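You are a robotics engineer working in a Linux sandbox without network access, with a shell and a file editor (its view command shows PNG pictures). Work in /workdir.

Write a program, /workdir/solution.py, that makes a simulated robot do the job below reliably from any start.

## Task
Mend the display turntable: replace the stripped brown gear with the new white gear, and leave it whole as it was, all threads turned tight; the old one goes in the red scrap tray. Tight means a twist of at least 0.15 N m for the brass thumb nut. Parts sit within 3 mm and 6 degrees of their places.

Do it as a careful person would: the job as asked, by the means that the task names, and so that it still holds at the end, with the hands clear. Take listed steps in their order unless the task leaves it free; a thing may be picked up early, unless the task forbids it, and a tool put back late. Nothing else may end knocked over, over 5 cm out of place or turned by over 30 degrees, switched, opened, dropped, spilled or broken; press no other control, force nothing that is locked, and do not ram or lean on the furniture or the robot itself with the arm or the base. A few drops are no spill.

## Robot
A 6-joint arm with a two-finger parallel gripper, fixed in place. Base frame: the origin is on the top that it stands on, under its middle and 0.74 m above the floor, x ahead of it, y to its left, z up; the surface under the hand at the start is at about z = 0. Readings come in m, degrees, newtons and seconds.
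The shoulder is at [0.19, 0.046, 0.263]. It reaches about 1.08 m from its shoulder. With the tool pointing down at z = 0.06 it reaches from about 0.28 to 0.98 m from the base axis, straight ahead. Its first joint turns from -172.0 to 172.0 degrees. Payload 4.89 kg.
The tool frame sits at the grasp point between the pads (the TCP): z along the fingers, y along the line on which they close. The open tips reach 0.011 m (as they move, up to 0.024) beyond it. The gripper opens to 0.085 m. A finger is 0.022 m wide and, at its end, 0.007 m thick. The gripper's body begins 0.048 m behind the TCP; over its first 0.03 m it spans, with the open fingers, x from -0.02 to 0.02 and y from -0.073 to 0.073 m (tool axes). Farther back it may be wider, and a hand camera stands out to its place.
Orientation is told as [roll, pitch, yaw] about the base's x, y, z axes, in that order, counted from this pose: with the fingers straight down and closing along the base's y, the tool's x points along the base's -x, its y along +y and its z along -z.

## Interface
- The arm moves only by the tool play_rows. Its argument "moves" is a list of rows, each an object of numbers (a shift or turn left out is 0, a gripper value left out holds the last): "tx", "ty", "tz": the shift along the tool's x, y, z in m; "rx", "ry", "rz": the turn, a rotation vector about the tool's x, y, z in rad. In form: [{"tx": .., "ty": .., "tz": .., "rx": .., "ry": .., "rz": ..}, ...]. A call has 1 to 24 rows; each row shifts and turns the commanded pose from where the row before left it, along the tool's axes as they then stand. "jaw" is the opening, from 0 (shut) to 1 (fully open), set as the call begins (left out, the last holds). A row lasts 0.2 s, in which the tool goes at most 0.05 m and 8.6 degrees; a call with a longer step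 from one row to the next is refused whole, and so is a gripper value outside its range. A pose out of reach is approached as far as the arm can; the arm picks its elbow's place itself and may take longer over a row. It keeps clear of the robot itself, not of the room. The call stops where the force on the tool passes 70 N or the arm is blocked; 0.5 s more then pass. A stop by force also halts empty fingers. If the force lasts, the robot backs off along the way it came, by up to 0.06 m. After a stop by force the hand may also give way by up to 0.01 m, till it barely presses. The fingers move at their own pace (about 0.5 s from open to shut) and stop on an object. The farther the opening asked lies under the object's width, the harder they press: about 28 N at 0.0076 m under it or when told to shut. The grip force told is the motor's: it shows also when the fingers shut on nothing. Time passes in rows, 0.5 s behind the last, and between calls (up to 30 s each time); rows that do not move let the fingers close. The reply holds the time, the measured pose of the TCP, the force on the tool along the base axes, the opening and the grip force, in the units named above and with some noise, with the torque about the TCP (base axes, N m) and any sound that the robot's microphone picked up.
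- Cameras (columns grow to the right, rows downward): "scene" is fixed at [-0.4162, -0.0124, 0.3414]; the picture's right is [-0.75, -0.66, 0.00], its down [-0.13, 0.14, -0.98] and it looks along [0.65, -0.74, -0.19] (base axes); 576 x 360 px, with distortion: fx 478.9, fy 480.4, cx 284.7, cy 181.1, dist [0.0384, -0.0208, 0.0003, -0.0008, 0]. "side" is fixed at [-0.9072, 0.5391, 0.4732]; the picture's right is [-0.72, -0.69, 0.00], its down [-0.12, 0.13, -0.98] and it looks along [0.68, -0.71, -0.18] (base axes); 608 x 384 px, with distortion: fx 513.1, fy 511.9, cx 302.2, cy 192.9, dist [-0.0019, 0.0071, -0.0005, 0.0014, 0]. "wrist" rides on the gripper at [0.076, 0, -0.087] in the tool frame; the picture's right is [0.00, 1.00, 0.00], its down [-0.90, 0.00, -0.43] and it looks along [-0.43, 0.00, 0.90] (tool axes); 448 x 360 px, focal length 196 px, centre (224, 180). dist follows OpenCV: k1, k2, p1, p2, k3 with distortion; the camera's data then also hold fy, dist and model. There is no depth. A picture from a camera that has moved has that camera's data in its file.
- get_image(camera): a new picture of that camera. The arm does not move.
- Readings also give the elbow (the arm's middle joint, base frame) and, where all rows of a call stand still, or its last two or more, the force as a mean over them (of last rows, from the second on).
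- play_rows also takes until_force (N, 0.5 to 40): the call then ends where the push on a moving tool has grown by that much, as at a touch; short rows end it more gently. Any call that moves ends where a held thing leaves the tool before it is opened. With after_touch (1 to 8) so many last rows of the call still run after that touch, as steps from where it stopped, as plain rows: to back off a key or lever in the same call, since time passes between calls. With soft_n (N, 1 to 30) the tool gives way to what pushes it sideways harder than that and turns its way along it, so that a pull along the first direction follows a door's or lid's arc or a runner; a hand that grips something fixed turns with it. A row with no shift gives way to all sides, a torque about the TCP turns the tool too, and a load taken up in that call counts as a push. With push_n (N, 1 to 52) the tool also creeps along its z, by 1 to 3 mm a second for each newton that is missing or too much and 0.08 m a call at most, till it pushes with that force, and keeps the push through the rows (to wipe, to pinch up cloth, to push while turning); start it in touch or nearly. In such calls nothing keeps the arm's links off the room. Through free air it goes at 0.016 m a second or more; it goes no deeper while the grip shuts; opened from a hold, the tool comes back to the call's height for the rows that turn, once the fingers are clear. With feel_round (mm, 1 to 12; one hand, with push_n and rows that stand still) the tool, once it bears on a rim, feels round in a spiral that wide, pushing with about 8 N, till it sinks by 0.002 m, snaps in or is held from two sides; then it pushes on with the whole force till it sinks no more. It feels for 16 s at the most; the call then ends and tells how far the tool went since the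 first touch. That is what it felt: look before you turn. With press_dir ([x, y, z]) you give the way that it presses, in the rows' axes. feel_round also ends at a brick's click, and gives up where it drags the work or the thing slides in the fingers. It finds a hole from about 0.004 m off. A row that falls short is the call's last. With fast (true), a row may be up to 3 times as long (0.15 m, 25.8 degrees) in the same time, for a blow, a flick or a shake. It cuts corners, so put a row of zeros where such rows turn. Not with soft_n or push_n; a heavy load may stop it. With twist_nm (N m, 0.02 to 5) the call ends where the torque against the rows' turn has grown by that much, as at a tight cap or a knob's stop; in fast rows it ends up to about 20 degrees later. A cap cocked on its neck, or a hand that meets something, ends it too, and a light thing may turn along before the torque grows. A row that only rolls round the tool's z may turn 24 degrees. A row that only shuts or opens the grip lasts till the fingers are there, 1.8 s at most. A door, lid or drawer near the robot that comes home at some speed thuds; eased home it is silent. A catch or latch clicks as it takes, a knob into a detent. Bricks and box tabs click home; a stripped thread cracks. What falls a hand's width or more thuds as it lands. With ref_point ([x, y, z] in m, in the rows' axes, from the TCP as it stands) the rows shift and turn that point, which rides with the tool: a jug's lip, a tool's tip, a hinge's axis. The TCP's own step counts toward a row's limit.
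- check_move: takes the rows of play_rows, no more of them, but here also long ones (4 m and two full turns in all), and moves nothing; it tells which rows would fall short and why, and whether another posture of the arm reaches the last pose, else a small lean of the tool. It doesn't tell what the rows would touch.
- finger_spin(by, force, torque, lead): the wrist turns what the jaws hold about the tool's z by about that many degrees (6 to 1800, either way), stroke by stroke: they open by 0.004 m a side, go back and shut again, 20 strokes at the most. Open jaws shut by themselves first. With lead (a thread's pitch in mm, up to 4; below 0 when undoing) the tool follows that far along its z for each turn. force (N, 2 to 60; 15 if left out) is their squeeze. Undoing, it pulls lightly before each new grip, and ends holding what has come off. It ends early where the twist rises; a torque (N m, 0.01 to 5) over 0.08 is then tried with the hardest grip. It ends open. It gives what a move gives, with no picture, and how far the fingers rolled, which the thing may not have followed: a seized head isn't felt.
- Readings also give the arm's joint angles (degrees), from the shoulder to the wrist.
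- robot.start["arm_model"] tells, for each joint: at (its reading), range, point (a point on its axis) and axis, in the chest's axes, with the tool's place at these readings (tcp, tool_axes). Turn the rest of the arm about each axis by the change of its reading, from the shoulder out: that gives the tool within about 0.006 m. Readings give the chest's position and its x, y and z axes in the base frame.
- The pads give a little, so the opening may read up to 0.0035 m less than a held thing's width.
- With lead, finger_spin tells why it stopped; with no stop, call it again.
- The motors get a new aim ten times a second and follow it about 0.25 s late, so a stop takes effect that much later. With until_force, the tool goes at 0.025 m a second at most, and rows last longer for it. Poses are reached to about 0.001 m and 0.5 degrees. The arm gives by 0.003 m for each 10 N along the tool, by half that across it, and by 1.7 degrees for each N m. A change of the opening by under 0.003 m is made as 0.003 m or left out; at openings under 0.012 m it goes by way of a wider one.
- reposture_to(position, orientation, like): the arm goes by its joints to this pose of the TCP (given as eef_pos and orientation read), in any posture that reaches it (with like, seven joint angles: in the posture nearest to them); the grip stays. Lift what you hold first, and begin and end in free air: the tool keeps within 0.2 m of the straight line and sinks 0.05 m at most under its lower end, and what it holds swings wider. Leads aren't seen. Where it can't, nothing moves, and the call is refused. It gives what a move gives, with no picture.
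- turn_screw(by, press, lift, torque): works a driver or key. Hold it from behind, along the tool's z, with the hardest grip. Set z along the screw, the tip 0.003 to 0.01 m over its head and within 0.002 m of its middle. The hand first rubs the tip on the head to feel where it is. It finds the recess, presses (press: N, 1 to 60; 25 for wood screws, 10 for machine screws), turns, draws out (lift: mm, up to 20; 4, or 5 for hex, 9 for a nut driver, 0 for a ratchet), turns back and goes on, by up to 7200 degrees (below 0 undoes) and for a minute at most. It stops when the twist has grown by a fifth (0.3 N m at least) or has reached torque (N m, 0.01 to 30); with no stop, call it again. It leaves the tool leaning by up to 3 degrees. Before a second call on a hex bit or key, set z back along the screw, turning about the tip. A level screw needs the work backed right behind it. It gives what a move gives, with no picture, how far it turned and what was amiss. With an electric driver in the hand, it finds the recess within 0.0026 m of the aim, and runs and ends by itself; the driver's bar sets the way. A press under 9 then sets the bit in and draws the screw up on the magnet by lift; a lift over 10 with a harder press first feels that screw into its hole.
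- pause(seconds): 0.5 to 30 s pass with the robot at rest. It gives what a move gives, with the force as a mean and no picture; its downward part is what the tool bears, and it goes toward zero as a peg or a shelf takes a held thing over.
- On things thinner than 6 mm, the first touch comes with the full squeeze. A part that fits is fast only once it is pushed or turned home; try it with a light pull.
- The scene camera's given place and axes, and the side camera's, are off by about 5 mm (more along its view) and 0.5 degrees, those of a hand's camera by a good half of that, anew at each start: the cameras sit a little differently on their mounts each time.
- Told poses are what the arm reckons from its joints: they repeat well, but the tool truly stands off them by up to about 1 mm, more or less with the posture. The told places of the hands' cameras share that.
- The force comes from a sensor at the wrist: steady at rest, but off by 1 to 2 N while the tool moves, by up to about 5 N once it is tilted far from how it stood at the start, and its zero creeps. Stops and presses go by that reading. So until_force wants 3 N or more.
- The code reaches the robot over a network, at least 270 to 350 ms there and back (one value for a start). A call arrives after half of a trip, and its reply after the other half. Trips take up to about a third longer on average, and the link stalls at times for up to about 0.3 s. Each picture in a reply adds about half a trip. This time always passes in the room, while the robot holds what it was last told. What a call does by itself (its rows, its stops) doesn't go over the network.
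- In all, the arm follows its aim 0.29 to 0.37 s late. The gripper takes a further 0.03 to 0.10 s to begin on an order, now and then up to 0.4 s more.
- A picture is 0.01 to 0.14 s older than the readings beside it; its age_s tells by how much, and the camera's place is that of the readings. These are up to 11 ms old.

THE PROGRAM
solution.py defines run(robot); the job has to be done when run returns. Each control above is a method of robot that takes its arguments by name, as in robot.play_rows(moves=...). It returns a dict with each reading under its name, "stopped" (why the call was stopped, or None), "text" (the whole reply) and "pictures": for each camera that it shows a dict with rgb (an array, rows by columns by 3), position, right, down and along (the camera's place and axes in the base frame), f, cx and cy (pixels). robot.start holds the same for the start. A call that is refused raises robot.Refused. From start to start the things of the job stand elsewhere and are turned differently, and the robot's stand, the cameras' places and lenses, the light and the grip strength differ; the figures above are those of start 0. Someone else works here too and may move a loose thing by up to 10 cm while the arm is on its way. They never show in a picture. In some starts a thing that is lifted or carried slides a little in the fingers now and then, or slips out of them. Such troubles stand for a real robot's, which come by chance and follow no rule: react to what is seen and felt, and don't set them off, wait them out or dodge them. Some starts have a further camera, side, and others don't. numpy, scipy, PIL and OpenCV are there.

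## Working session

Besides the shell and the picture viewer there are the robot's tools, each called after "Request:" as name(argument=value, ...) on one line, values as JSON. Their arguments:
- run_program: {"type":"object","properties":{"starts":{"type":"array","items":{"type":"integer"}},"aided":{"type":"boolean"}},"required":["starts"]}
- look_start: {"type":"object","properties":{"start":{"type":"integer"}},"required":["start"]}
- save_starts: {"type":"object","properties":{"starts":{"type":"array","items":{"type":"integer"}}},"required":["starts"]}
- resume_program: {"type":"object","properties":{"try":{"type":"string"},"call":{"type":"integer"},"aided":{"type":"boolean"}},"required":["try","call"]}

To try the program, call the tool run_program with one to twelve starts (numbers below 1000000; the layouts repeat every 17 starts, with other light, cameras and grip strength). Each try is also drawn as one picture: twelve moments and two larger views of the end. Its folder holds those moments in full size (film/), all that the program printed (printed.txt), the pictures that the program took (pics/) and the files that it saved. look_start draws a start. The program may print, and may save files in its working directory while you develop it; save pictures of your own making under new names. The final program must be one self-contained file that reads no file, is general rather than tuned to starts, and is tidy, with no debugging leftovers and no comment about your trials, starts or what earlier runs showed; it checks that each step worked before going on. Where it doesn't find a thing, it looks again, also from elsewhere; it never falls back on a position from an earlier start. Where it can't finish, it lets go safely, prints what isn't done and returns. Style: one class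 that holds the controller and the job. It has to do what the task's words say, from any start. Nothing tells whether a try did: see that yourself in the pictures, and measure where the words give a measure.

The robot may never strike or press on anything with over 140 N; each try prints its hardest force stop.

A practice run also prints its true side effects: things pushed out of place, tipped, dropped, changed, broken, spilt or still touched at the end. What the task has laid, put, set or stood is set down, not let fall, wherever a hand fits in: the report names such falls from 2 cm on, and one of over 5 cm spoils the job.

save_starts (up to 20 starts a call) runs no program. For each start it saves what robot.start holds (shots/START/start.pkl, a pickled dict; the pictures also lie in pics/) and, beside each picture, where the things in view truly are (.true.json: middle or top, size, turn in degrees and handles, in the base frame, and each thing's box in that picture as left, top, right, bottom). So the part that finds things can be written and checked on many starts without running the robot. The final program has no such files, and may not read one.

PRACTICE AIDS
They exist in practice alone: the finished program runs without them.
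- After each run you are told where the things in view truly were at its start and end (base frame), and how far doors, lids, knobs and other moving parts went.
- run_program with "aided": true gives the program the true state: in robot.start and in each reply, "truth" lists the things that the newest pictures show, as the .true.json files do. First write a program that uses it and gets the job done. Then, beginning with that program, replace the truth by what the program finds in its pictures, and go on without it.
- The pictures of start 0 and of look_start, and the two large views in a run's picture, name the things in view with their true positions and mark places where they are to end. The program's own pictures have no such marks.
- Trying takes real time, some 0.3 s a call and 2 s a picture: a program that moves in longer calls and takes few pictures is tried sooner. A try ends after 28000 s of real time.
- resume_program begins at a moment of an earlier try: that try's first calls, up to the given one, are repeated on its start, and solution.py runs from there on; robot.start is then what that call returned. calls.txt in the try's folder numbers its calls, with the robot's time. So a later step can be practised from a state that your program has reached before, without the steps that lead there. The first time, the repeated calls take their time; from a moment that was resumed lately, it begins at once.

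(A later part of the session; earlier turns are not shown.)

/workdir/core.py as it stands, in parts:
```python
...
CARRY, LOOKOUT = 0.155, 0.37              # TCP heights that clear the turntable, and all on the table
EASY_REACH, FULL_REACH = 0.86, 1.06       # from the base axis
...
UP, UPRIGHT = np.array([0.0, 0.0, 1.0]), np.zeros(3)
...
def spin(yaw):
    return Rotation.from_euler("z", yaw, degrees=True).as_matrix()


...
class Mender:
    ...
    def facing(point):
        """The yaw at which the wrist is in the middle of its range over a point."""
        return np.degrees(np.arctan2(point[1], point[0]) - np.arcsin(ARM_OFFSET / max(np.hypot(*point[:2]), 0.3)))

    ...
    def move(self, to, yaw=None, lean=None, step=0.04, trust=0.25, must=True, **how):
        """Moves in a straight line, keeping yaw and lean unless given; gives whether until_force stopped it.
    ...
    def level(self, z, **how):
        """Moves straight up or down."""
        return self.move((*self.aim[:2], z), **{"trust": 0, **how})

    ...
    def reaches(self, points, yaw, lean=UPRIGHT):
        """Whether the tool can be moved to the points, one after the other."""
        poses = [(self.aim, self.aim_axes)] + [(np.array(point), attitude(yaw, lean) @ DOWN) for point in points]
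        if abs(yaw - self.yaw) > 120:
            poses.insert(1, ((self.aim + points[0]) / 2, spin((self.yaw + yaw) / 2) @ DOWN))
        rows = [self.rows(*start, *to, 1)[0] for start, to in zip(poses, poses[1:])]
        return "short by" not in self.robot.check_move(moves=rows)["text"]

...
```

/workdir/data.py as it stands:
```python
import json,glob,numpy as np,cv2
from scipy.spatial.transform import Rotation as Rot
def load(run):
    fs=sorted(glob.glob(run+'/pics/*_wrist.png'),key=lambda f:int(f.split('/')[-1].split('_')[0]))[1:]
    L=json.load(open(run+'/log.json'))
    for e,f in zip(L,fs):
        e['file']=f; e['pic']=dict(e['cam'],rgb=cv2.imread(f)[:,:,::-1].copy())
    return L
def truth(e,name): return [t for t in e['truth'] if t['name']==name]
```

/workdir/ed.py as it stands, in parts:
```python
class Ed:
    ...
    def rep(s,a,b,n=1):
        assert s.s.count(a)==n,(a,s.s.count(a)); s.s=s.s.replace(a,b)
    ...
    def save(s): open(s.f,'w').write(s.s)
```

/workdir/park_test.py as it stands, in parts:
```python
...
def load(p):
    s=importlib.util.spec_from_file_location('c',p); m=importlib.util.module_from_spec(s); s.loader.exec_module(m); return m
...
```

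```bash
cd /workdir; sed -n 800,1185p core.py
```

```text
        middle = middle[:2] * min(1, 0.65 / np.linalg.norm(middle[:2]))
        self.mount[:] = 0
        self.jaws(0)
        self.level(LOOKOUT, must=False)
        self.travel(middle, self.yaw, LOOKOUT, must=False)
        for view in self.lookouts(middle):
            if (guess := self.recognise_whole_turntable(view)) is not None:
                break
        else:
            raise RuntimeError("the turntable was not found")
        self.base, views = guess, [self.lookout(guess, turn) for turn in (90, 0, -90)]
        close = []
        self.jaws(0.085)
        for z, turn, ahead in ((0.25, -90, 0.03), (0.145, -90, 0.01), (0.145, 0, 0.05), (0.145, 90, 0.03)):
            yaw = self.facing(guess) + turn
            self.move((*place((*self.base[:3], yaw), (ahead, 0, 0))[:2], z), yaw)
            close.append(self.look())
            self.base, share = self.fit(self.solids("turntable"), self.base, views[-1:] + close, calibrate=True)
            if share < 0.65:
                raise RuntimeError("the views of the turntable do not agree")
        for name in ("white gear", "scrap tray"):
            for view in views:
                if (pose := self.recognise(view, name)) is not None:
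                    self.loose[name] = pose

    # ---- handling parts ----

    def astray(self, name, pose):
        """Notes that a part is neither held nor known to be in its seat, and where it last was."""
        self.held, self.loose[name] = None, pose
        self.fitted = [other for other in self.fitted if other != name]

    def in_hand(self):
        """The pose of the held part."""
        grip, yaw = PARTS[self.held].grip, self.reply["orientation"][2]
        return np.append(self.pos - spin(yaw) @ (grip[0], 0, grip[1]), yaw)

    def seat(self, name):
        """The pose of a part in its seat."""
        x, z = PARTS[name].seat
        return np.append(place(self.base, (x, 0, z)), self.unwrap(self.base[3], self.base))

    def over_seat(self, name):
        """The TCP's place with a part held in its seat, and the yaw for that."""
        seat, (x, z) = self.seat(name), PARTS[name].grip
        return place(seat, (x, 0, z)), seat[3]

    def hover(self, name):
        """Goes over a part's seat and measures the turntable's pose from there."""
        for _ in range(3):
            self.travel(*self.over_seat(name))
            pose, share = self.fit(self.solids("turntable"), self.base, [self.past_held(self.look())])
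            if share < 0.6:
                self.base = self.refind_turntable()
                continue
            moved, self.base = apart(pose, self.base), pose
            if moved < 0.003:
                return
        raise RuntimeError("the turntable could not be measured")

    def refind_turntable(self):
        """The pose of the turntable after it was shifted."""
        for view in map(self.past_held, self.lookouts(self.base)):
            starts = [self.base] + [np.array([*spot[:3], self.base[3] + turn])
                                    for spot, _ in self.spots(view, "turntable") for turn in (-12, 0, 12)]
            pose, share = self.fit_turntable(starts, view)
            if share > 0.65:
                return pose
        raise RuntimeError("the turntable was not found")

    def grasp(self, name, point, yaw, lean=UPRIGHT, width=None):
        """Goes down round a part and shuts the fingers on it."""
        width = width or PARTS[name].width
        self.move((*point[:2], self.aim[2]), yaw, lean, jaw=(width + 0.012) / 0.085)
        blocked = self.move(point + 0.02 * UP, step=0.005, until_force=8)
        if blocked or self.feel(point[2], 5, 0.004):
            if self.pos[2] > point[2] + (0.003 if name == "bridge" else 0.007):   # the bridge is thin
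                raise RuntimeError(f"the fingers met something over the {name}")
            self.level(self.aim[2] + 0.0015)
        if self.jaws(0) or abs(self.opening - width) > 0.0035:
            raise RuntimeError(f"the fingers missed the {name}")

    def let_go(self):
        self.held = None
        self.jaws(self.opening + 0.012)

    def pick_up(self, name):
        """Finds a loose part and lifts it."""
        part = PARTS[name]
        self.jaws(part.width + 0.012)

        def yaw_over(pose):
            if name == "bridge":
                return self.unwrap(pose[3], pose)
            return self.roomy_yaw(name, place(pose, (0, 0, part.grip[1])), self.unwrap(self.base[3], pose))

        pose = self.find(name, CARRY, yaw_over)
        for _ in range(3):
            guess, yaw = pose, yaw_over(pose)
            pose = self.inspect(name, guess, CARRY if name == "bridge" else 0.1, yaw)
            if pose is None or apart(pose, guess) < 0.01:
                break
        if pose is None:
            raise RuntimeError(f"the {name} is not where it was")
        self.loose[name] = pose
        self.grasp(name, place(pose, (part.grip[0], 0, part.grip[1])), yaw_over(pose) if name == "bridge" else yaw)
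        self.held = name
        self.level(CARRY)

    def lay_down(self, spot, yaw, lean, floor=0.0):
        """Sets the held part down gently with its middle on a spot."""
        name, grip = self.held, PARTS[self.held].grip
        point = place((*spot[:2], floor, yaw), (grip[0], 0, grip[1]))
        self.move(point + 0.035 * UP, yaw, lean)
        if not self.feel(floor + 0.012, step=0.003) or self.pos[2] > point[2] + 0.016:
            self.bare[apart(self.cells(), spot) < 0.03] = 0
            raise RuntimeError(f"no bare ground under the {name}")
        self.loose[name] = np.array([*spot[:2], floor, yaw])
        self.let_go()
        self.level(self.aim[2] + 0.04, must=False)

    def park(self, slant=0, site=None):
        spot, yaw = site or self.free_spot(self.held, slant)
        self.travel(spot, yaw, lean=toward(yaw, slant))
        self.lay_down(spot, yaw, self.lean)

    def find_tray(self):
        return self.find("scrap tray", 0.22, lambda pose: self.facing(pose) + 90)

    def scrap(self):
        """Sets the held gear down in the scrap tray; a far tray is come at from its near side, leaning if need be."""
        tray = self.find_tray()[:3]
        heading = self.facing(tray)
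        yaw, outward = self.roomy_yaw(self.held, tray + 0.04 * UP, heading + 90), spin(heading)[:, 0]
        before = tray + CARRY * UP - max(np.linalg.norm(tray) - EASY_REACH, 0) * outward
        self.travel(before, yaw)
        for shift, angle in ((0, 0), (0.015, 0), *[(0.022, angle) for angle in range(0, 36, 7)]):
            spot, lean = tray - (shift + 0.03 * np.sin(np.radians(angle))) * outward, toward(heading, -angle)
            if self.reaches([spot + 0.09 * UP, spot + 0.025 * UP], yaw, lean):
                self.lay_down(spot, yaw, lean, TRAY_FLOOR)
                self.move(before, lean=UPRIGHT)
                return
        raise RuntimeError("the scrap tray is out of reach")

    def put_away(self, slant=0, site=None):
        return self.scrap() if self.held == "brown gear" else self.park(slant, site)

    def grips(self, name, foot, axes):
        """The ways to take a part as it lies: TCP, yaw, lean, width, and the slant that best sets it upright."""
        part, liked, solid = PARTS[name], self.seat(name)[3], belly(name)
        tilt, heading = np.degrees([np.arccos(np.clip(axes[2, 2], -1, 1)), np.arctan2(axes[1, 2], axes[0, 2])])
        if tilt < 35:
            lengthwise = self.unwrap(np.degrees(np.arctan2(axes[1, 0], axes[0, 0])), foot)
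            yaws, shifts = (self.yaws(foot, liked), [0]) if part.blob.r else ([lengthwise], (0, -0.03, 0.03))
            for yaw, shift in product(yaws, shifts):
                yield foot + axes @ (part.grip[0] + shift, 0, part.grip[1]), yaw, toward(heading, tilt), part.width, 0
        elif part.size < SMALL:
            z, facing = (solid.z0 + solid.z1) / 2, self.facing(foot)
            yaws = [facing + np.clip(wrap(heading + 180 - facing), -166, 166)] if tilt < 165 else self.yaws(foot, liked)
            for back, yaw in product((BACK, 15, 0), yaws):
                slant, lean = min(SLANT, tilt - back), toward(yaw, -back)
                # The pads take the part so that their corners clear the table before and after the turn.
                rises = [z * np.cos(np.radians(t)) - lowest(name, attitude(0, toward(0, t)))
                         for t in (tilt, tilt - back - slant)]
                cos, sin = np.cos(np.radians([-back, slant])), np.sin(np.radians([-back, slant]))
                spare = rises - 0.011 * np.abs(sin) + (-0.0015, 0.001)
                deep, aside = np.linalg.lstsq(np.c_[cos, sin], spare, rcond=0.1)[0]
                point = foot + z * axes[:, 2] + attitude(yaw, lean) @ DOWN @ (-aside, 0, deep - tip(2 * solid.r))
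                yield point, yaw, lean, 2 * solid.r, slant

    def seize(self, name, foot, axes):
        """Grasps a fallen part; gives the slant of the tool at which to set it down."""
        def cost(grip):
            repeats = sum(apart(grip[0], point) < 0.006 and abs(wrap(2 * (grip[1] - yaw))) < 50
                          for point, yaw in self.tried)
            return round((self.crowding(name, *grip[:4]) + 0.1 * repeats - np.linalg.norm(grip[2]) / 1000) / 0.01)

        for point, yaw, lean, width, slant in sorted(self.grips(name, foot, axes), key=cost):
            if self.reaches([(*point[:2], CARRY), point], yaw, lean):
                self.tried.append((point, yaw))
                self.travel(point, yaw, lean=lean)
                self.grasp(name, point, yaw, lean, width)
                self.held = name
                if self.feel(point[2] + 0.03, 10, 0.005):
                    raise RuntimeError(f"the {name} is caught")
                self.tried = []
                return slant
        raise RuntimeError(f"the {name} lies out of reach")

    def retrieve(self, name):
        """Finds a part that is astray and stands it upright on the open table, unless it is back on its pin."""
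        part = PARTS[name]
        for _ in range(6):
            foot, axes = self.trace(name)
            pose = np.append(foot, np.degrees(np.arctan2(axes[1, 0], axes[0, 0])))
            self.loose[name], upright = pose, axes[2, 2] > 0.99
            if upright and apart(foot, self.seat(name)) < 0.004:
                del self.loose[name]
                return self.fitted.append(name)
            gaps = self.gaps(name, place(pose, np.outer(part.spine, (1, 0, 0))))
            clear = self.room(foot) > part.size + 0.02 and min(gaps, default=1) > 0.005
            if upright and clear and foot[2] < 0.003 and name != "brown gear":
                pose[2] = 0
                if self.reaches([foot + 0.025 * UP], self.facing(foot)):
                    return
            self.put_away(self.seize(name, foot, axes))
            if name == "brown gear":
                return
        raise RuntimeError(f"the {name} does not come to stand upright and clear")

    def offer(self, name, depth):
        """Lowers the held part on to its pins until its bottom is at most depth over its seat."""
        part = PARTS[name]
        self.hover(name)
        point, yaw = self.over_seat(name)
        self.move((*point[:2], CARRY), yaw)
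        if self.feel(min(CARRY - 0.005, part.entry + part.grip[1] + 0.012), 6, 0.005):
            raise RuntimeError(f"the {name} met something over its pins")
        for _ in range(3):
            self.feel(point[2] - 0.002)
            if self.pos[2] < point[2] + depth:
                return point[2]
            self.play([{}] * 2, push_n=8, feel_round=3)
            self.take_measured_as_aim()
            self.level(self.aim[2] + 0.001)
        raise RuntimeError(f"the {name} does not go on")

    def press_home(self, name, firmly):
        """Presses on a fitted part with the finger tips, which also tells whether it is down in its seat."""
        (opening, face), seat = PARTS[name].face, PARTS[name].seat[1]
        self.level(max(self.aim[2], seat + face + tip(opening) + 0.012))
        self.jaws(opening)
        home = seat + face + tip(self.opening)
        self.move((*self.over_seat(name)[0][:2], self.aim[2]))
        touched = self.feel(home - 0.006, 5)
        if touched and firmly:
            self.feel(home - 0.03, 40, 0.0015)
        if not touched or self.pos[2] > home + 0.0015:
            raise RuntimeError(f"the {name} is not down in its seat")
        self.level(CARRY)

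    # ---- the thumb nuts ----

    def roll(self, centre, by, rate, opening, **how):
        """Sets the jaws, and then turns the tool about its axis at a centre; gives whether the twist stopped it."""
        axes = spin(self.yaw) @ DOWN
        count = int(np.ceil(abs(by) / rate))
        rows = [{}, {}] + self.rows(self.aim, self.aim_axes, centre, axes, 1)
        stopped = self.play(rows + [{"rz": float(-np.radians(by) / count)}] * count, jaw=opening / 0.085, **how)
        self.aim, self.aim_axes, self.yaw = centre, spin(self.yaw + by) @ DOWN, self.yaw + by
        if stopped:
            self.take_measured_as_aim()
            if "torque" not in stopped:
                raise RuntimeError(f"the hand was stopped at the nut: {stopped}")
        return bool(stopped)

    @staticmethod
    def stroke(name):
        """Half the angle of a stroke; the bridge's tab stands close to the far nut."""
        return 30 if name == "far nut" else 60

    def unscrew(self, name, point, yaw):
        """Undoes a nut stroke by stroke, until a light pull lifts it."""
        half, width = self.stroke(name), PARTS[name].width
        for turns in np.arange(1, 9 * 180 / half) * half / 180:
            self.roll(point + turns * PITCH * UP, yaw + half - self.yaw, 15, 0)
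            if not self.feel(self.pos[2] + 0.01, 5):
                return
            self.roll(point + turns * PITCH * UP, yaw - half - self.yaw, 20, width + 0.01)
        raise RuntimeError(f"the {name} does not come off")

    def screw_tight(self, name, point, yaw):
        """Runs a nut down stroke by stroke; once it is snug, turns it in small steps until it bears the twist."""
        half, width = self.stroke(name), PARTS[name].width
        top, turned, snug = self.pos[2] - 0.0005, 0.0, False
        while turned < 9 * 360:
            centre = np.array([*point[:2], max(top - PITCH * (turned + half) / 360, point[2])])
            start, slack = self.yaw, self.reply["moment"][2]
            if not snug:
                snug = self.roll(centre, yaw - half - start, 8, 0, twist_nm=0.08)
            else:
                while snug and self.yaw > yaw - half:
                    self.roll(centre, -4, 2, 0)
                    twist = self.reply["moment"][2] - slack
                    if twist >= TIGHT:
                        print(f"The {name} bears a twist of {twist:.2f} N m.")
                        return
                    snug = twist > 0.05 or start - self.yaw < 30
            turned += start - self.yaw
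            self.roll(centre, yaw + half - self.yaw, 20, width + 0.01)
        raise RuntimeError(f"the {name} does not get tight")

    # ---- the job ----

    def take_off(self, name):
        if name not in self.fitted:
            return
        part = PARTS[name]
        site = self.free_spot(name) if part.size >= SMALL else None   # in the hand it would hide the spot
        self.hover(name)
        point, yaw = self.over_seat(name)
        try:
            self.grasp(name, point, yaw)
        except RuntimeError:
            self.astray(name, self.seat(name))
            raise
        if "nut" in name:
            self.unscrew(name, point, yaw)
        self.held = name
        clear = part.entry + part.grip[1] + 0.006
        if all(self.feel(clear, force, 0.003) for force in ((15, 20, 28) if name == "cap" else (8,))):
            raise RuntimeError(f"the {name} is stuck")
        if self.reply["wrist_force"][2] < -8:
            self.level(point[2], step=0.002)
            raise RuntimeError(f"the turntable came up with the {name}")
        self.fitted.remove(name)
        self.level(CARRY)
        self.put_away(site=site)

    def put_on(self, name):
        self.take_off(name)
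        self.pick_up(name)
        seat = self.offer(name, 0.012 if name == "white gear" else 0.009 if "nut" in name else 0.006)
        if name == "white gear":
            for turn in (3, 6, 9, 12, -3, -6, -9, -12):
                if self.pos[2] < seat + 0.004:
                    break
                self.move(self.aim + 0.0015 * UP, self.over_seat(name)[1] + turn, trust=0)
                self.feel(seat - 0.002)
        elif "nut" not in name:
            self.feel(seat - 0.02, 25 if name == "cap" else 8, 0.001)
        firmly = name == "cap" and "snap" not in self.reply["text"]
        self.held = None
        del self.loose[name]
        self.fitted.append(name)
        if "nut" in name:
            self.screw_tight(name, *self.over_seat(name))
        self.let_go()
        self.press_home(name, firmly)

    def check_scrap(self, name):
        """Makes sure that the tray stands round the place where the old gear was set down."""
        if apart(self.find_tray(), self.loose[name]) > 0.05:
            raise RuntimeError(f"the {name} is not in the scrap tray")

    def clear_hand(self):
        """Lets go of what is fast, lays down what is loose, and rises."""
        if not self.held or self.held in self.fitted:
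            self.let_go()
        if self.aim[2] < CARRY - 0.01 and self.feel(CARRY, 12, 0.005, lean=UPRIGHT, must=False):
            self.let_go()
            self.feel(CARRY, 20, 0.005, must=False)
        if self.held:
            self.park()

    def attempt(self, step, *names):
        """Does a step. After a mishap it sets things straight and tries again; gives whether it got done."""
        for tries in range(5):
            try:
                if tries:
                    self.clear_hand()
                    for name in filter(self.loose.__contains__, names):
                        self.retrieve(name)
                step(*names)
                return True
            except (RuntimeError, self.robot.Refused) as trouble:
                print(f"Trouble: {trouble}.")
        return False

    def run(self):
        steps = [("find the turntable", self.survey)]
        steps += [(f"take the {name} off", self.take_off, name) for name in self.fitted[::-1]]
        steps += [(f"put the {name} on", self.put_on, name) for name in ["white gear"] + self.fitted[1:]]
        steps += [("see that the brown gear is in the scrap tray", self.check_scrap, "brown gear")]
        while steps and self.attempt(*steps[0][1:]):
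            steps.pop(0)
        self.attempt(self.withdraw)
        print("Not done: " + "; ".join(step[0] for step in steps) + "." if steps else "The turntable is mended.")

    def withdraw(self):
        self.clear_hand()
        self.level(0.25, must=False)


def run(robot):
    Mender(robot).run()
```

```bash
cd /workdir; cat mk.sh; echo ----; cat dev.py; echo ----; cat exp4.py; echo ----; cat park_test.py; echo ----; cat ed.py; cat tr.sh
```

```text
#!/bin/sh
cd /workdir; cat core.py dev.py > solution.py; python3 -c "import ast;ast.parse(open('solution.py').read())"
----


# ======== dev wrapper ========
import json, traceback, inspect as _insp
class Dev(Mender):
    def __init__(s, robot):
        s.looks=[]; s.truth=[]; s.f=open('trace.txt','w'); s.depth=0; s.ncall=0
        super().__init__(robot)
    def say(s,*a):
        print('%7.1f'%s.reply['t'],' '*s.depth,*a,file=s.f,flush=True)
    def look(s):
        rep=s.robot.get_image(camera='wrist'); pic=rep['pictures']['wrist']; s.truth=rep.get('truth',[])
        tag='/'.join(f.function for f in _insp.stack()[1:5] if f.function not in('w','run'))
        s.looks.append(dict(tag=tag,t=s.reply['t'],p=s.reply['eef_pos'],o=s.reply['orientation'],w=s.opening,j=s.reply['joint angles'],truth=s.truth,held=s.held,fitted=list(s.fitted),step=getattr(s,'step',None),note=getattr(s,'note',None),
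            mount=s.mount.tolist(),gain=None if s.gain is None else s.gain.tolist(),base=None if s.base is None else s.base.tolist(),loose={k:v.tolist() for k,v in s.loose.items()},
            cam={k:(np.asarray(v).tolist()) for k,v in pic.items() if k!='rgb'}))
        s.say('look #%d'%(len(s.looks)-1),tag)
        if s.held:
            ts=[t for t in s.truth if s.held.split()[-1] in t['name'] and (s.held.split()[0] in t['name'] or 'gear' not in s.held) and 'centre' in t]
            if ts:
                t=min(ts,key=lambda t:np.linalg.norm(np.array(t['centre'])-s.pos)); h=s.in_hand()
                d=spin(h[3]).T@(np.array([*t['centre'][:2],t['foot_top_z'][0]])-h[:3]); s.say('   TRUE in hand',(d*1000).round(1),'tilt',t['tilt'],'yaw',round(wrap(t['yaw']-h[3])))
        return s.develop(pic)
    def play(s,rows,**how):
        try: return super().play(rows,**how)
        finally:
            r=s.reply; extra=[l for l in r['text'].split('\n') if l.split(':')[0] not in('t','eef_pos','orientation','wrist_force','moment','opening','grasp_force','joint angles','elbow','chest position','chest axes','truth','stopped') and not l.startswith(('joints allow','mean force'))]
            s.say('.',len(rows),{k:round(v,3) for k,v in how.items()},*r['eef_pos'],'|',*r['orientation'],'F',*r['wrist_force'],'Mz',r['moment'][2],'op',r['opening'],(r['stopped'] or '')[:200 if 'feel_round' in how else 60],str(extra)[:300] if extra else '')
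    def fit(s,solids,pose,views,*a,**k):
        p,q=super().fit(solids,pose,views,*a,**k)
        s.say('fit',len(solids),(p*[1000,1000,1000,1]).round(1),'d',((p-pose)*[1000,1000,1000,1]).round(1),'q %.2f'%q,(s.mount*[1000,1000,1000,57,57,57]).round(2) if k.get('calibrate') else '')
        return p,q
    def make_out(s,name,views,guess,*a):
        q,f,R=super().make_out(name,views,guess,*a)
        if f is None: s.say('make_out nothing'); return q,f,R
        tilt=np.degrees(np.arccos(R[2,2].clip(-1,1)))
        ts=[(t['centre'],t['tilt']) for t in s.truth if name.split()[-1] in t['name'] and 'centre' in t and apart(t['centre'],f)<0.04]
        s.say('make_out',name,len(guess),guess[0].round(3),a,'q %.2f'%q,f.round(4),'tilt %.0f'%tilt,'TRUE',ts)
        print('[%s q%.2f z%.0f tilt%.0f true%s]'%(name,q,f[2]*1000,tilt,[t[1] for t in ts]),end=' ')
        return q,f,R
def _wrap(name):
    def w(s,*a,**k):
        if name in('take_off','put_on') and s.depth==0: s.step=name+' '+a[0]
        s.say('>',name,*[x if isinstance(x,(str,bool)) else np.round(x,4) for x in a if isinstance(x,(str,np.ndarray,float,int))]); s.depth+=1
        try:
            r=getattr(Mender,name)(s,*a,**k)
            if r is not None and not isinstance(r,dict): s.say('=',[ (np.round(p,3),round(q,2)) for p,q in r] if name=='spots' else str([np.round(x,3).tolist() for x in r]) if isinstance(r,tuple) else np.round(r,4))
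            return r
        except RuntimeError as e:
            if not getattr(e,'told',0): e.told=1; s.say('!!!',e); print('t=%.0f'%s.reply['t'],getattr(s,'step',''),end=' ')
            raise
        finally: s.depth-=1
    setattr(Dev,name,w)
for _n in 'survey take_off put_on hover grasp pick_up lay_down parking_spot offer unscrew screw_tight find recognise recognise_whole_turntable spots scrap press_home refind_turntable free_spot clear_hand trace seize retrieve check_scrap'.split():
    if hasattr(Mender,_n): _wrap(_n)
def run(robot):
    m=Dev(robot)
    try: m.run(); print('finished t=%.0f'%m.reply['t'])
    except RuntimeError as e: print('ENDED',e)
    except Exception: print(traceback.format_exc()[-400:])
    finally:
        json.dump(m.looks,open('log.json','w')); cv2.imwrite('bare.png',m.bare*255)
----

# ======== experiment: the bridge falls on other parts ========
def experiment(s):
    s.attempt(s.survey)
    for n in ('cap','platter','near nut','far nut','bridge'): s.attempt(s.take_off,n)
    rng=np.random.default_rng(int(abs(s.base[0])*1e5)); name='bridge'
    for host,off in (('platter',0.048),('platter',rng.uniform(0.02,0.04)),('platter',rng.uniform(0.055,0.08)),('far nut',0.0),('cap',0.012)):
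        s.step=host
        if not s.attempt(s.pick_up,name): break
        h=s.loose[host]; yaw=s.facing(h)+rng.uniform(-60,60)
        p=max((place((*h[:3],yaw),(rng.uniform(-0.01,0.01)+(0.04 if host!='platter' else 0),k*off,0)) for k in(-1,1)),key=lambda p:s.room(p)); s.travel(p,yaw,must=False)
        s.astray(name,s.in_hand()); s.jaws(0.085); t0=s.reply['t']; print('\n'+host,'%.3f t=%.0f'%(off,t0),end=': ')
        for tries in range(4):
            try: s.clear_hand(); s.retrieve(name); print('OK %.0fs'%(s.reply['t']-t0),end=''); break
            except RuntimeError as e: print('<%s>'%e,end=' ')
        else: break
    s.attempt(s.withdraw)
Dev.run=experiment
----
import json,glob,sys,importlib.util,numpy as np,cv2,time
def load(p):
    s=importlib.util.spec_from_file_location('c',p); m=importlib.util.module_from_spec(s); s.loader.exec_module(m); return m
mods=[load('tmp/core_old.py'),load('core.py')]
for d in sorted(glob.glob('runs/02[012]_start*')):
    L=json.load(open(d+'/log.json')); 
    e=[l for l in L if 'hover' in l['tag']][0]
    row=[]
    for c in mods:
        m=c.Mender.__new__(c.Mender); m.bare=np.uint8(cv2.imread(d+'/bare.png',0)>0); m.base=np.array(e['base']); m.fitted=[]
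        m.loose={k:np.array(v) for k,v in e['loose'].items()}
        n=[0]
        def reaches(pts,yaw,lean=None):
            n[0]+=1
            return all(c.Mender.facing(p)>-107.5-max(0,np.hypot(*p[:2])-0.52)*36 and 0.3<np.hypot(*p[:2])<0.92 for p in pts)
        m.reaches=reaches; out=[]
        for name in ['cap','platter','near nut','far nut','bridge']:
            n[0]=0; t=time.time()
            s,y=m.parking_spot(name,0); p=np.array([*s,0,y]); P=c.PARTS
            g=min(min(c.apart(c.place(p,(x,0,0)),c.place(q,(y_,0,0))) for x in P[name].spine for y_ in P[o].spine)-P[name].size-P[o].size for o,q in m.loose.items()) if m.loose else 1
            r=min(m.room(c.place(p,(x,0,0))) for x in P[name].spine)-P[name].size
            m.loose[name]=p; out.append((g,r,n[0],np.hypot(*s),time.time()-t,y-m.facing(p)))
        o=np.array(out); row.append('gap %3.0f room %3.0f n %2d r %.2f t %.1f dy %4.0f'%(o[:,0].min()*1000,o[:,1].min()*1000,o[:,2].max(),o[:,3].max(),o[:,4].max(),o[-1,5]))
    print(d[5:],' || '.join(row))
----
class Ed:
    def __init__(s,f='core.py'): s.f=f; s.s=open(f).read()
    def rep(s,a,b,n=1):
        assert s.s.count(a)==n,(a,s.s.count(a)); s.s=s.s.replace(a,b)
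    def method(s,name,text):
        """replace a whole method (with decorator)"""
        import re
        m=re.search(r'^(    @staticmethod\n)?    def %s\(.*?(?=^    @|^    def |^    # ----|^\ndef |\Z)'%name,s.s,re.S|re.M)
        assert m,name
        s.s=s.s[:m.start()]+(text.strip('\n')+'\n\n' if text.strip() else '')+s.s[m.end():]
    def save(s): open(s.f,'w').write(s.s)
#!/bin/sh
# tr.sh run t0 t1 [width]
awk -v a=$2 -v b=$3 '$1>=a && $1<=b' runs/$(echo $1 | sed 's/s/_start/')/trace.txt | grep -v "> spots\|> check_hold" | sed "s/array//g; s/  */ /g; s/\[[\"']stopped.*//; s/the force on the tool changed.*/TOUCH/; s/until_force/uf/; s/'//g" | cut -c1-${4:-130}
```

```bash
cd /workdir; ls runs | tail -30; ls shots | head -40; python3 - <<'E'
import json,glob,numpy as np
for s in range(17):
    seen={}
    for f in glob.glob(f'shots/{s}/pics/*.true.json'):
        d=json.load(open(f))
        L=d if isinstance(d,list) else d.get('things',d)
        for t in L:
            if isinstance(t,dict): seen[t.get('name')]=t
    if s==0: print({k:v for k,v in list(seen.items())[:2]}); print(list(seen))
E
```

```text
022_start52
023_start48
024_start36
024_start46
024_start47
024_start48
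024_start49
024_start50
024_start51
024_start52
025_start43
025_start46
025_start47
025_start50
026_start53
026_start54
026_start55
026_start56
026_start57
026_start58
026_start59
026_start60
026_start61
026_start62
026_start63
026_start64
027_start55
027_start57
027_start58
027_start63
0
1
10
11
12
13
14
15
16
2
3
4
5
6
7
8
9
{'turntable base': {'name': 'turntable base', 'centre': [0.161, -0.61, 0.054], 'size': [0.194, 0.132, 0.107], 'yaw': -121.0, 'tilt': 0, 'foot_top_z': [0.0, 0.107], 'box': [206, 252, 327, 299]}, 'large blue gear': {'name': 'large blue gear', 'centre': [0.17, -0.596, 0.053], 'size': [0.067, 0.067, 0.049], 'yaw': -121.0, 'tilt': 0, 'foot_top_z': [0.029, 0.078], 'box': [237, 257, 274, 272]}}
['turntable base', 'large blue gear', 'new white gear', 'red gear bridge', 'turntable platter', 'brass thumb nut', 'white spindle cap', 'stripped brown gear', 'red scrap tray', 'blue spares tray', 'blue t-shirt']
```

```bash
cd /workdir; python3 - <<'E'
import json,glob,numpy as np
for d in sorted(glob.glob('runs/026_start*'))+sorted(glob.glob('runs/024_start*')):
    L=json.load(open(d+'/log.json'))
    r={}
    for e in L:
        for k,v in e['loose'].items(): r.setdefault(k,np.hypot(*v[:2]))
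    b=L[-1]['base']
    print(d[5:],'base %.2f'%np.hypot(*b[:2]),' '.join('%s %.2f'%(k[:8],v) for k,v in r.items()))
E
./tr.sh 027s58 0 5000 150 | grep -n "out of reach" | head -3; ./tr.sh 027s58 0 5000 150 | grep -B45 -m1 "lies out of reach" | cut -c1-150
```

```text
026_start53 base 0.75 white ge 0.49 scrap tr 0.97 cap 0.81 platter 0.57 near nut 0.75 far nut 0.69 bridge 0.81 brown ge 0.95
026_start54 base 0.63 white ge 0.49 scrap tr 0.94 cap 0.61 platter 0.81 near nut 0.77 far nut 0.71 bridge 0.64 brown ge 0.93
026_start55 base 0.68 white ge 0.48 scrap tr 0.92 cap 0.67 platter 0.55 near nut 0.74 far nut 0.48 bridge 0.82 brown ge 0.92
026_start56 base 0.55 white ge 0.37 scrap tr 0.77 cap 0.38 platter 0.55 near nut 0.71 far nut 0.60 bridge 0.78 brown ge 0.77
026_start57 base 0.58 white ge 0.35 scrap tr 0.80 cap 0.51 platter 0.69 near nut 0.57 far nut 0.37 bridge 0.76
026_start58 base 0.62 white ge 0.52 scrap tr 1.00 cap 0.66 platter 0.78 near nut 0.60 far nut 0.40 bridge 0.82 brown ge 0.97
026_start59 base 0.77 white ge 0.48 scrap tr 0.97 cap 0.78 platter 0.65 near nut 0.57 far nut 0.80 bridge 0.78 brown ge 0.94
026_start60 base 0.61 white ge 0.41 scrap tr 0.85 cap 0.63 platter 0.76 near nut 0.57 far nut 0.60 bridge 0.75 brown ge 0.85
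026_start61 base 0.59 white ge 0.47 scrap tr 0.92 cap 0.67 platter 0.61 near nut 0.75 far nut 0.80 bridge 0.82 brown ge 0.92
026_start62 base 0.56 white ge 0.37 scrap tr 0.80 cap 0.54 platter 0.65 near nut 0.46 far nut 0.51 bridge 0.70 brown ge 0.80
026_start63 base 0.75 white ge 0.48 scrap tr 0.96 cap 0.76 platter 0.55 near nut 0.70 far nut 0.63 bridge 0.80 brown ge 0.94
026_start64 base 0.68 white ge 0.50 scrap tr 0.92 cap 0.77 platter 0.61 near nut 0.73 far nut 0.50 bridge 0.43 brown ge 0.92
024_start36 base 0.75 white ge 0.49 scrap tr 0.97 cap 0.81 platter 0.57 near nut 0.75 far nut 0.69 bridge 0.81 brown ge 0.95
024_start46 base 0.75 white ge 0.48 scrap tr 0.96 cap 0.76 platter 0.55 near nut 0.70 far nut 0.63 bridge 0.80 brown ge 0.94
024_start47 base 0.68 white ge 0.50 scrap tr 0.92 cap 0.77 platter 0.61 near nut 0.73 far nut 0.48 bridge 0.55 brown ge 0.92
024_start48 base 0.66 white ge 0.56 scrap tr 0.91 cap 0.63 platter 0.75 near nut 0.46 far nut 0.40 bridge 0.73 brown ge 0.91
024_start49 base 0.55 white ge 0.40 scrap tr 0.77 cap 0.48 platter 0.64 near nut 0.42 far nut 0.76 bridge 0.81 brown ge 0.77
024_start50 base 0.60 white ge 0.38 scrap tr 0.85 cap 0.51 platter 0.62 near nut 0.44 far nut 0.39 bridge 0.76 brown ge 0.85
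024_start51 base 0.63 white ge 0.51 scrap tr 0.98 cap 0.76 platter 0.78 near nut 0.81 far nut 0.74 bridge 0.86 brown ge 0.96
024_start52 base 0.68 white ge 0.46 scrap tr 0.91 cap 0.52 platter 0.59 near nut 0.76 far nut 0.47 bridge 0.78 brown ge 0.91
404: 619.8 . 11 {} 0.1582 -0.9091 0.1692 | -0.1 -0.3 -30.6 F 0.3 1.0 0.6 Mz 0.01 op 0.0847 [out of reach, approached as far as the arm can: row 8 (row 8: 
405: 621.0 . 4 {} 0.1584 -0.9103 0.1667 | -0.2 -0.4 -27.0 F 0.4 0.2 0.6 Mz 0.03 op 0.0847 [out of reach, approached as far as the arm can: row 1 (row 1: j
407: 622.8 . 9 {} 0.1571 -0.9117 0.1661 | -0.5 -0.4 -28.8 F 0.1 0.4 0.6 Mz 0.01 op 0.0847 [out of reach, approached as far as the arm can: row 1 (row 1: j
 589.8 > recognise bridge [ 0.185 -0.85 0. -134.649]
 589.8 = [(([ 0.187, -0.849, 0. , 48. ]), 0.76), (([ 0.31 , -0.966, 0. , 144. ]), 0.43)]
 589.8 fit 6 [ 185.8 -850.1 0. 45. ] d [-0.8 -0.9 0. -3. ] q 0.49 
 589.8 fit 6 [ 185.9 -850.1 0. 225. ] d [-0.8 -0.9 0. -3. ] q 0.88 
 589.8 fit 6 [ 185.9 -850.1 0. -135. ] d [ 0.9 -0.1 0. -0.3] q 0.88 
 589.8 fit 6 [ 311.8 -966.4 0. 142.4] d [ 1.6 -0. 0. -1.6] q 0.06 
 589.8 fit 6 [ 311.8 -966.4 0. 322.4] d [ 1.6 -0. 0. -1.6] q 0.06 
 589.8 = [ 0.1859 -0.8501 0. -134.9924]
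 589.8 = [ 0.1859 -0.8501 0. -134.9924]
 592.0 . 1 {} 0.1647 -0.8719 0.1556 | 0.0 -0.1 -134.7 F 0.3 0.6 0.2 Mz 0.0 op 0.0505 
 592.0 look #19 inspect/pick_up/attempt
 592.0 > recognise bridge [ 0.1859 -0.8501 0. -134.9924]
 592.0 = [(([ 0.186, -0.852, 0. , 42. ]), 0.76), (([ 0.316, -0.969, 0. , 144. ]), 0.44)]
 592.0 fit 6 [ 186. -850. 0. 45.] d [0.1 1.5 0. 3. ] q 0.45 
 592.0 fit 6 [ 186.1 -850. 0. 225. ] d [0.2 1.6 0. 3. ] q 0.84 
 592.0 fit 6 [ 186.1 -850. 0. -135. ] d [0.2 0.1 0. 0. ] q 0.84 
 592.0 fit 6 [ 315.5 -969. 0. 142.5] d [-0.2 -0.3 0. -1.5] q 0.06 
 592.0 fit 6 [ 324.1 -975.6 0. 322.5] d [ 8.4 -6.9 0. -1.5] q 0.09 
 592.0 = [ 1.861000e-01 -8.500000e-01 0.000000e+00 2.250106e+02]
 592.0 > grasp bridge [ 0.179 -0.8571 0.024 ] -134.9894
 594.1 . 1 {jaw: 0.591} 0.1792 -0.8573 0.1551 | 0.0 -0.2 -134.7 F 0.2 0.3 0.6 Mz 0.01 op 0.0499 
 599.6 . 23 {uf: 8} 0.1788 -0.8571 0.0451 | 0.0 -0.1 -134.7 F 0.1 0.8 0.3 Mz 0.02 op 0.0499 
 602.0 . 6 {uf: 5} 0.1791 -0.8566 0.0284 | 0.1 -0.1 -135.1 F 0.4 0.8 1.7 Mz 0.0 op 0.0505 stopped in row 6: TOUCH
 602.0 !!! the fingers met something over the bridge
 602.0 > clear_hand
 603.4 . 1 {jaw: 0.735} 0.1791 -0.8566 0.0283 | 0.0 -0.1 -135.2 F -0.3 0.8 0.7 Mz 0.01 op 0.0623 
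 610.6 . 26 {uf: 12} 0.1793 -0.8564 0.1555 | 0.1 -0.1 -135.2 F 0.2 0.6 0.1 Mz 0.01 op 0.0623 
 610.6 > retrieve bridge
 610.6 > trace bridge
 612.2 . 1 {jaw: 0.0} 0.1793 -0.8564 0.1553 | 0.0 -0.1 -135.2 F 0.3 0.6 0.4 Mz 0.01 op 0.0 
 614.4 . 6 {} 0.1867 -0.8499 0.2009 | -0.2 0.0 -90.1 F 0.0 0.5 0.1 Mz 0.01 op 0.0 
 614.4 look #20 leads/trace/retrieve
 614.4 = [(([ 0.146, -0.939, 0. , 42. ]), 0.77), (([ 0.387, -0.901, 0. , 144. ]), 0.49), (([ 0.327, -0.977, 0. , 144. ]), 0.49)]
 617.1 . 1 {jaw: 1.0} 0.1867 -0.8499 0.2008 | -0.2 0.0 -90.2 F -0.2 0.4 0.5 Mz 0.01 op 0.0847 
 619.8 . 11 {} 0.1582 -0.9091 0.1692 | -0.1 -0.3 -30.6 F 0.3 1.0 0.6 Mz 0.01 op 0.0847 [out of reach, approached as far as the arm can: row 8 (row 8: 
 621.0 . 4 {} 0.1584 -0.9103 0.1667 | -0.2 -0.4 -27.0 F 0.4 0.2 0.6 Mz 0.03 op 0.0847 [out of reach, approached as far as the arm can: row 1 (row 1: j
 621.0 look #21 views_round/trace/retrieve
 622.8 . 9 {} 0.1571 -0.9117 0.1661 | -0.5 -0.4 -28.8 F 0.1 0.4 0.6 Mz 0.01 op 0.0847 [out of reach, approached as far as the arm can: row 1 (row 1: j
 622.8 look #22 views_round/trace/retrieve
 625.1 . 10 {} 0.1543 -0.9134 0.1644 | -0.7 -0.6 -52.0 F 0.5 0.5 0.5 Mz 0.01 op 0.0847 [out of reach, approached as far as the arm can: row 4 (row 4: 
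 626.8 . 17 {} 0.1516 -0.9152 0.1628 | -0.7 -1.0 -71.2 F 0.4 0.8 0.0 Mz 0.01 op 0.0847 [out of reach, approached as far as the arm can: row 3 (row 3: 
 626.8 look #23 views_round/trace/retrieve
 626.8 make_out bridge 1 [ 0.146 -0.939 0. 42. ] (0.008, 0.006, (12,)) q 0.17 [ 0.1472 -0.9406 -0.001 ] tilt 0 TRUE [([0.146, -0.939, 0.01], 0)]
 626.8 = [[0.147, -0.941, -0.001], [[-0.695, 0.719, 0.0], [-0.719, -0.695, 0.0], [0.0, 0.0, 1.0]]]
 626.8 > seize bridge [ 0.1472 -0.9406 -0.001 ] [[-0.6947 0.7193 0. ]
 626.8 !!! the bridge lies out of reach
```

```bash
cd /workdir; cp core.py tmp/core_027.py; python3 - <<'E'
from ed import Ed
e=Ed()
e.rep('''    def travel(self, to, yaw, z=CARRY, lean=UPRIGHT, must=True):
        """Goes over a point at height z, rising clear of the turntable first."""
        clear = max(CARRY, min(z, self.aim[2]))
        if self.aim[2] < clear - 0.01:
            self.level(clear, must=must)
''','''    def overhead(self, point):
        """The place at carrying height from which a point is come at; for a far one it lies nearer the robot."""
        excess = max(np.hypot(*point[:2]) - EASY_REACH, 0)
        return np.append(point[:2], CARRY) - excess * spin(self.facing(point))[:, 0]

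    def rise(self, **how):
        self.move(self.overhead(self.aim), trust=0, **how)

    def travel(self, to, yaw, z=CARRY, lean=UPRIGHT, must=True):
        """Goes over a point at height z, rising clear of the turntable first."""
        if self.aim[2] < CARRY - 0.01:
            self.rise(must=must)
''')
e.rep('''        self.move((*point[:2], self.aim[2]), yaw, lean, jaw=(width + 0.012) / 0.085)
''','''        self.move((*self.overhead(point)[:2], self.aim[2]), yaw, lean, jaw=(width + 0.012) / 0.085)
''')
e.rep('''        self.held = name
        self.level(CARRY)

    def lay_down''','''        self.held = name
        self.rise()

    def lay_down''')
e.rep('''        before = tray + CARRY * UP - max(np.linalg.norm(tray) - EASY_REACH, 0) * outward
        self.travel(before, yaw)
''','''        self.travel(self.overhead(tray), yaw)
''')
e.rep('''                self.move(before, lean=UPRIGHT)
''','''                self.move(self.overhead(tray), lean=UPRIGHT)
''')
e.rep('''            if self.reaches([(*point[:2], CARRY), point], yaw, lean):
                self.tried.append((point, yaw))
                self.travel(point, yaw, lean=lean)
''','''            if self.reaches([self.overhead(point), point + 0.03 * UP, point], yaw, lean):
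                self.tried.append((point, yaw))
                self.travel(self.overhead(point), yaw, lean=lean)
''')
e.save()
E
for s in 55 57 58 63; do echo == $s; cat runs/027_start$s/printed.txt | cut -c1-600; done; cat tv.py
```

```text
== 55

platter 0.048 t=588: [bridge q0.17 z4 tilt0 true[0]] [bridge q0.18 z1 tilt0 true[0]] OK 103s
platter 0.031 t=722: [bridge q0.19 z4 tilt0 true[0]] [bridge q0.16 z1 tilt0 true[0]] OK 108s
platter 0.057 t=862: [bridge q0.17 z4 tilt0 true[0]] [bridge q0.18 z1 tilt0 true[0]] OK 108s
far nut 0.000 t=1001: [bridge q0.25 z11 tilt11 true[9]] [bridge q0.15 z1 tilt0 true[0]] OK 111s
cap 0.012 t=1143: [bridge q0.15 z10 tilt11 true[175]] t=1181 cap <the fingers missed the bridge> [bridge q0.02 z4 tilt0 true[175]] [bridge q-0.14 z19 tilt13 true[]] [bridge q-0.09 z-6 tilt0 true[]] [bridge q-0.11 z16 tilt13 true[]] [bridge q-0.07 z-4 tilt0 true[]] t=1409 cap <the bridge was not found> [bridge q0.02 z9 tilt13 true[175]] [bridge q-0.12 z13 tilt13 true[]] [bridge q-0.11 z-0 tilt13 true[]] [bridge q-0.08 z6 tilt11 true[]] [bridge q-0.10 z-8 tilt0 true[]] t=1647 cap <the bridge was not found> [bridge q0.02 z8 tilt12 true[175]] [bridge q-0.10 z7 tilt11 true[]] [bridge q-0.11 z-6 til
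== 57
t=90 take_off platter Trouble: the platter slipped out of the fingers.
[platter q0.11 z76 tilt0 true[0]] 
platter 0.048 t=685: [bridge q-0.13 z-7 tilt0 true[]] [bridge q0.07 z4 tilt0 true[0]] [bridge q-0.08 z10 tilt11 true[]] [bridge q-0.14 z-8 tilt0 true[]] [bridge q-0.03 z13 tilt13 true[]] [bridge q-0.01 z10 tilt12 true[]] [bridge q-0.10 z-7 tilt0 true[]] [bridge q-0.02 z10 tilt11 true[]] [bridge q-0.00 z9 tilt11 true[]] [bridge q-0.03 z6 tilt11 true[]] [bridge q0.10 z2 tilt0 true[0]] OK 435s
platter 0.031 t=1150: [bridge q-0.02 z9 tilt11 true[22]] [bridge q-0.15 z-2 tilt0 true[]] [bridge q-0.08 z9 tilt11 true[]] [bridge q-0.12 z-8 tilt0 true[]] [bridge q-0.02 z11 tilt11 true[]] [bridge q-0.02 z11 tilt13 true[]] [bridge q-0.12 z0 tilt0 true[]] [bridge q-0.01 z11 tilt11 true[]] t=1447 platter <the bridge was not found> [bridge q-0.02 z4 tilt0 true[22]] [bridge q-0.15 z11 tilt12 true[]] [bridge q-0.03 z6 tilt11 true[]] [bridge q-0.11 z-6 tilt0 true[]] [bridge q-0.09 z15 tilt13 true[]] [bridge q-0.13 z-7 tilt0 true[]] [bridge q-0.01 z10 tilt13 true[]] [bridge q-0.08 z13 tilt11 true[22
== 58
t=602 platter Trouble: the fingers met something over the bridge.
[bridge q0.17 z-1 tilt0 true[0]] t=627 platter Trouble: the bridge lies out of reach.
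[bridge q0.16 z0 tilt0 true[0]] t=647 platter Trouble: the bridge lies out of reach.
[bridge q0.16 z0 tilt0 true[0]] t=666 platter Trouble: the bridge lies out of reach.
[bridge q0.16 z0 tilt0 true[0]] t=684 platter Trouble: the bridge lies out of reach.
finished t=692
== 63

platter 0.048 t=584: [bridge q-0.01 z8 tilt13 true[0]] [bridge q-0.03 z-2 tilt0 true[]] [bridge q-0.04 z0 tilt0 true[]] [bridge q-0.04 z10 tilt12 true[]] [bridge q-0.03 z-4 tilt11 true[]] [bridge q-0.05 z4 tilt0 true[]] [bridge q0.08 z7 tilt11 true[]] t=759 platter <the bridge lies out of reach> [bridge q0.01 z11 tilt12 true[]] [bridge q0.04 z7 tilt11 true[]] [bridge q0.00 z4 tilt0 true[]] [bridge q0.07 z9 tilt11 true[]] [bridge q-0.04 z0 tilt0 true[]] [bridge q-0.03 z1 tilt13 true[]] [bridge q-0.04 z1 tilt13 true[]] [bridge q-0.03 z4 tilt0 true[]] [bridge q0.20 z4 tilt0 true[0]] [bridge q0.23
platter 0.020 t=1075: [bridge q0.31 z4 tilt0 true[0]] [bridge q0.21 z1 tilt0 true[0]] OK 97s
platter 0.059 t=1200: [bridge q0.31 z4 tilt0 true[0]] [bridge q0.22 z0 tilt0 true[0]] OK 100s
far nut 0.000 t=1332: [bridge q0.20 z1 tilt0 true[0]] OK 19s
cap 0.012 t=1380: [bridge q0.27 z2 tilt0 true[0]] [bridge q0.24 z0 tilt0 true[0]] OK 98sfinished t=1484
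from data import *
import core
from core import *
np.set_printoptions(precision=2,suppress=True,linewidth=200)
U=np.array([1000,1000,1000,1])
class Fake:
    def __init__(s,e): s.start={'eef_pos':e['p'],'orientation':e['o'],'opening':e['w'],'joint angles':e['j'],'pictures':{}}
def state(e):
    m=Mender(Fake(e)); m.mount=np.array(e["mount"])[:6]; m.gain=None if e['gain'] is None else np.array(e['gain']); m.held=e['held']; m.fitted=list(e['fitted'])
    m.base=None if e['base'] is None else np.array(e['base']); m.loose={k:np.array(v) for k,v in e['loose'].items()}
    return m,m.develop(e['pic'])
def tpose(e,name,k=0):
    t=truth(e,name)[k]; return np.array([*t['centre'][:2],t['foot_top_z'][0],t['yaw']],float)
def overlay(m,v,solids,pose,sc=2,reach=1.5):
    im=v['rgb'].copy(); im[v['free']==0,2]=120
    im=cv2.resize(im,None,fx=sc,fy=sc,interpolation=cv2.INTER_CUBIC)
    if solids:
      for e in m.edges(v,solids,pose,reach):
        u=e[3:5] if e[7]>0 else m.project(v,place(pose,e[:3]))
        cv2.circle(im,tuple(((u+0.5)*sc-0.5).round().astype(int).tolist()),1,(0,255,0) if e[7]>0 else (255,0,255),-1)
    return im
def crop(m,v,point,half=30,sc=5,im=None):
    u=m.project(v,np.array(point[:3])); im=v['rgb'] if im is None else im
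    c=cv2.getRectSubPix(np.ascontiguousarray(im),(2*half,2*half),(float(u[0]),float(u[1])))
    return cv2.resize(c,None,fx=sc,fy=sc,interpolation=cv2.INTER_CUBIC)
def sheet(ims,cols,out='tmp/m.png'):
    ims=list(ims)
    while len(ims)%cols: ims.append(ims[0]*0)
    cv2.imwrite(out,np.vstack([np.hstack(ims[i:i+cols]) for i in range(0,len(ims),cols)])[:,:,::-1])
```

```bash
cd /workdir; cat data.py; cat t4.py; for r in 027s57:685:730 027s57:1150:1200 027s63:584:625; do IFS=: read a b c <<< "$r"; echo == $r; ./tr.sh $a $b $c 220 | grep -v "^ *[0-9.]* \. " | head -16; done;  ./tr.sh 027s63 700 760 220 | grep make_out
```

```text
import json,glob,numpy as np,cv2
from scipy.spatial.transform import Rotation as Rot
def load(run):
    fs=sorted(glob.glob(run+'/pics/*_wrist.png'),key=lambda f:int(f.split('/')[-1].split('_')[0]))[1:]
    L=json.load(open(run+'/log.json'))
    for e,f in zip(L,fs):
        e['file']=f; e['pic']=dict(e['cam'],rgb=cv2.imread(f)[:,:,::-1].copy())
    return L
def truth(e,name): return [t for t in e['truth'] if t['name']==name]
from tv import *
import sys
ims=[]
for a in sys.argv[1:]:
    r,idx=a.split(':'); L=load('runs/'+r.replace('s','_start'))
    for i in idx.split(','):
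        im=L[int(i)]['pic']['rgb'].copy(); cv2.putText(im,a.split(':')[0]+'#'+i,(5,350),0,.7,(255,255,0),2); ims.append(im)
sheet(ims,4 if len(ims)>6 else 3)
== 027s57:685:730
 685.4 > clear_hand
 686.7 > retrieve bridge
 686.7 > trace bridge
 690.1 look #25 leads/trace/retrieve
 690.1 = [(([ 0.289, -0.804, 0. , 0. ]), 0.49), (([ 5.50e-02, -6.59e-01, 0.00e+00, 6.60e+01]), 0.49)]
 698.1 look #26 views_round/trace/retrieve
 702.2 look #27 views_round/trace/retrieve
 706.3 look #28 views_round/trace/retrieve
 706.3 make_out bridge 1 [ 0.289 -0.804 0. 0. ] (0.008, 0.006, (12,)) q -0.13 [ 0.296 -0.8003 -0.007 ] tilt 0 TRUE []
 721.0 look #29 views_round/trace/retrieve
 725.1 look #30 views_round/trace/retrieve
 729.3 look #31 views_round/trace/retrieve
 729.3 make_out bridge 1 [ 5.50e-02 -6.59e-01 0.00e+00 6.60e+01] (0.008, 0.006, (12,)) q 0.07 [ 0.0562 -0.6561 0.004 ] tilt 0 TRUE [([0.057, -0.657, 0.015], 0)]
== 027s57:1150:1200
 1151.1 > retrieve bridge
 1151.1 > trace bridge
 1155.3 look #81 leads/trace/retrieve
 1155.3 = [(([ 6.70e-02, -7.08e-01, 0.00e+00, 1.32e+02]), 0.53), (([ 0.291, -0.803, 0. , 0. ]), 0.49)]
 1163.1 look #82 views_round/trace/retrieve
 1167.3 look #83 views_round/trace/retrieve
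 1171.4 look #84 views_round/trace/retrieve
 1171.4 make_out bridge 1 [ 6.70e-02 -7.08e-01 0.00e+00 1.32e+02] (0.008, 0.006, (12,)) q -0.02 [ 0.07 -0.7053 0.0089] tilt 11 TRUE [([0.069, -0.708, 0.021], 22)]
 1186.7 look #85 views_round/trace/retrieve
 1190.8 look #86 views_round/trace/retrieve
 1194.9 look #87 views_round/trace/retrieve
 1194.9 make_out bridge 1 [ 0.291 -0.803 0. 0. ] (0.008, 0.006, (12,)) q -0.15 [ 0.2874 -0.7997 -0.002 ] tilt 0 TRUE []
== 027s63:584:625
 585.1 > retrieve bridge
 585.1 > trace bridge
 588.2 look #20 leads/trace/retrieve
 588.2 = [(([ 0.136, -0.502, 0. , 90. ]), 0.43)]
 595.4 look #21 views_round/trace/retrieve
 599.3 look #22 views_round/trace/retrieve
 603.2 look #23 views_round/trace/retrieve
 603.2 make_out bridge 1 [ 0.136 -0.502 0. 90. ] (0.008, 0.006, (12,)) q -0.01 [ 0.1391 -0.5086 0.0075] tilt 13 TRUE [([0.137, -0.513, 0.015], 0)]
 615.2 look #24 lookout/leads/trace
 615.2 = [(([ 0.277, -0.979, 0. , 0. ]), 0.47), (([ 0.28 , -0.979, 0. , 0. ]), 0.47), (([ 0.283, -0.979, 0. , 0. ]), 0.47), (([ 0.286, -0.979, 0. , 0. ]), 0.47), (([ 0.289, -0.979, 0. , 0. ]), 0.47), (([ 0.293, -0.979, 0
 622.2 look #25 views_round/trace/retrieve
 623.9 look #26 views_round/trace/retrieve
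 720.7 make_out bridge 1 [ 0.131 -0.568 0. 84. ] (0.008, 0.006, (12,)) q -0.05 [ 0.1327 -0.5743 0.004 ] tilt 0 TRUE []
 759.0 make_out bridge 1 [ 0.296 -0.876 0. 0. ] (0.008, 0.006, (12,)) q 0.08 [ 0.3032 -0.8767 0.0075] tilt 11 TRUE []
```

```bash
cd /workdir; python3 t4.py 027s57:25,30,81,83 027s63:20,21,22,24
```

```text
(no output)
```

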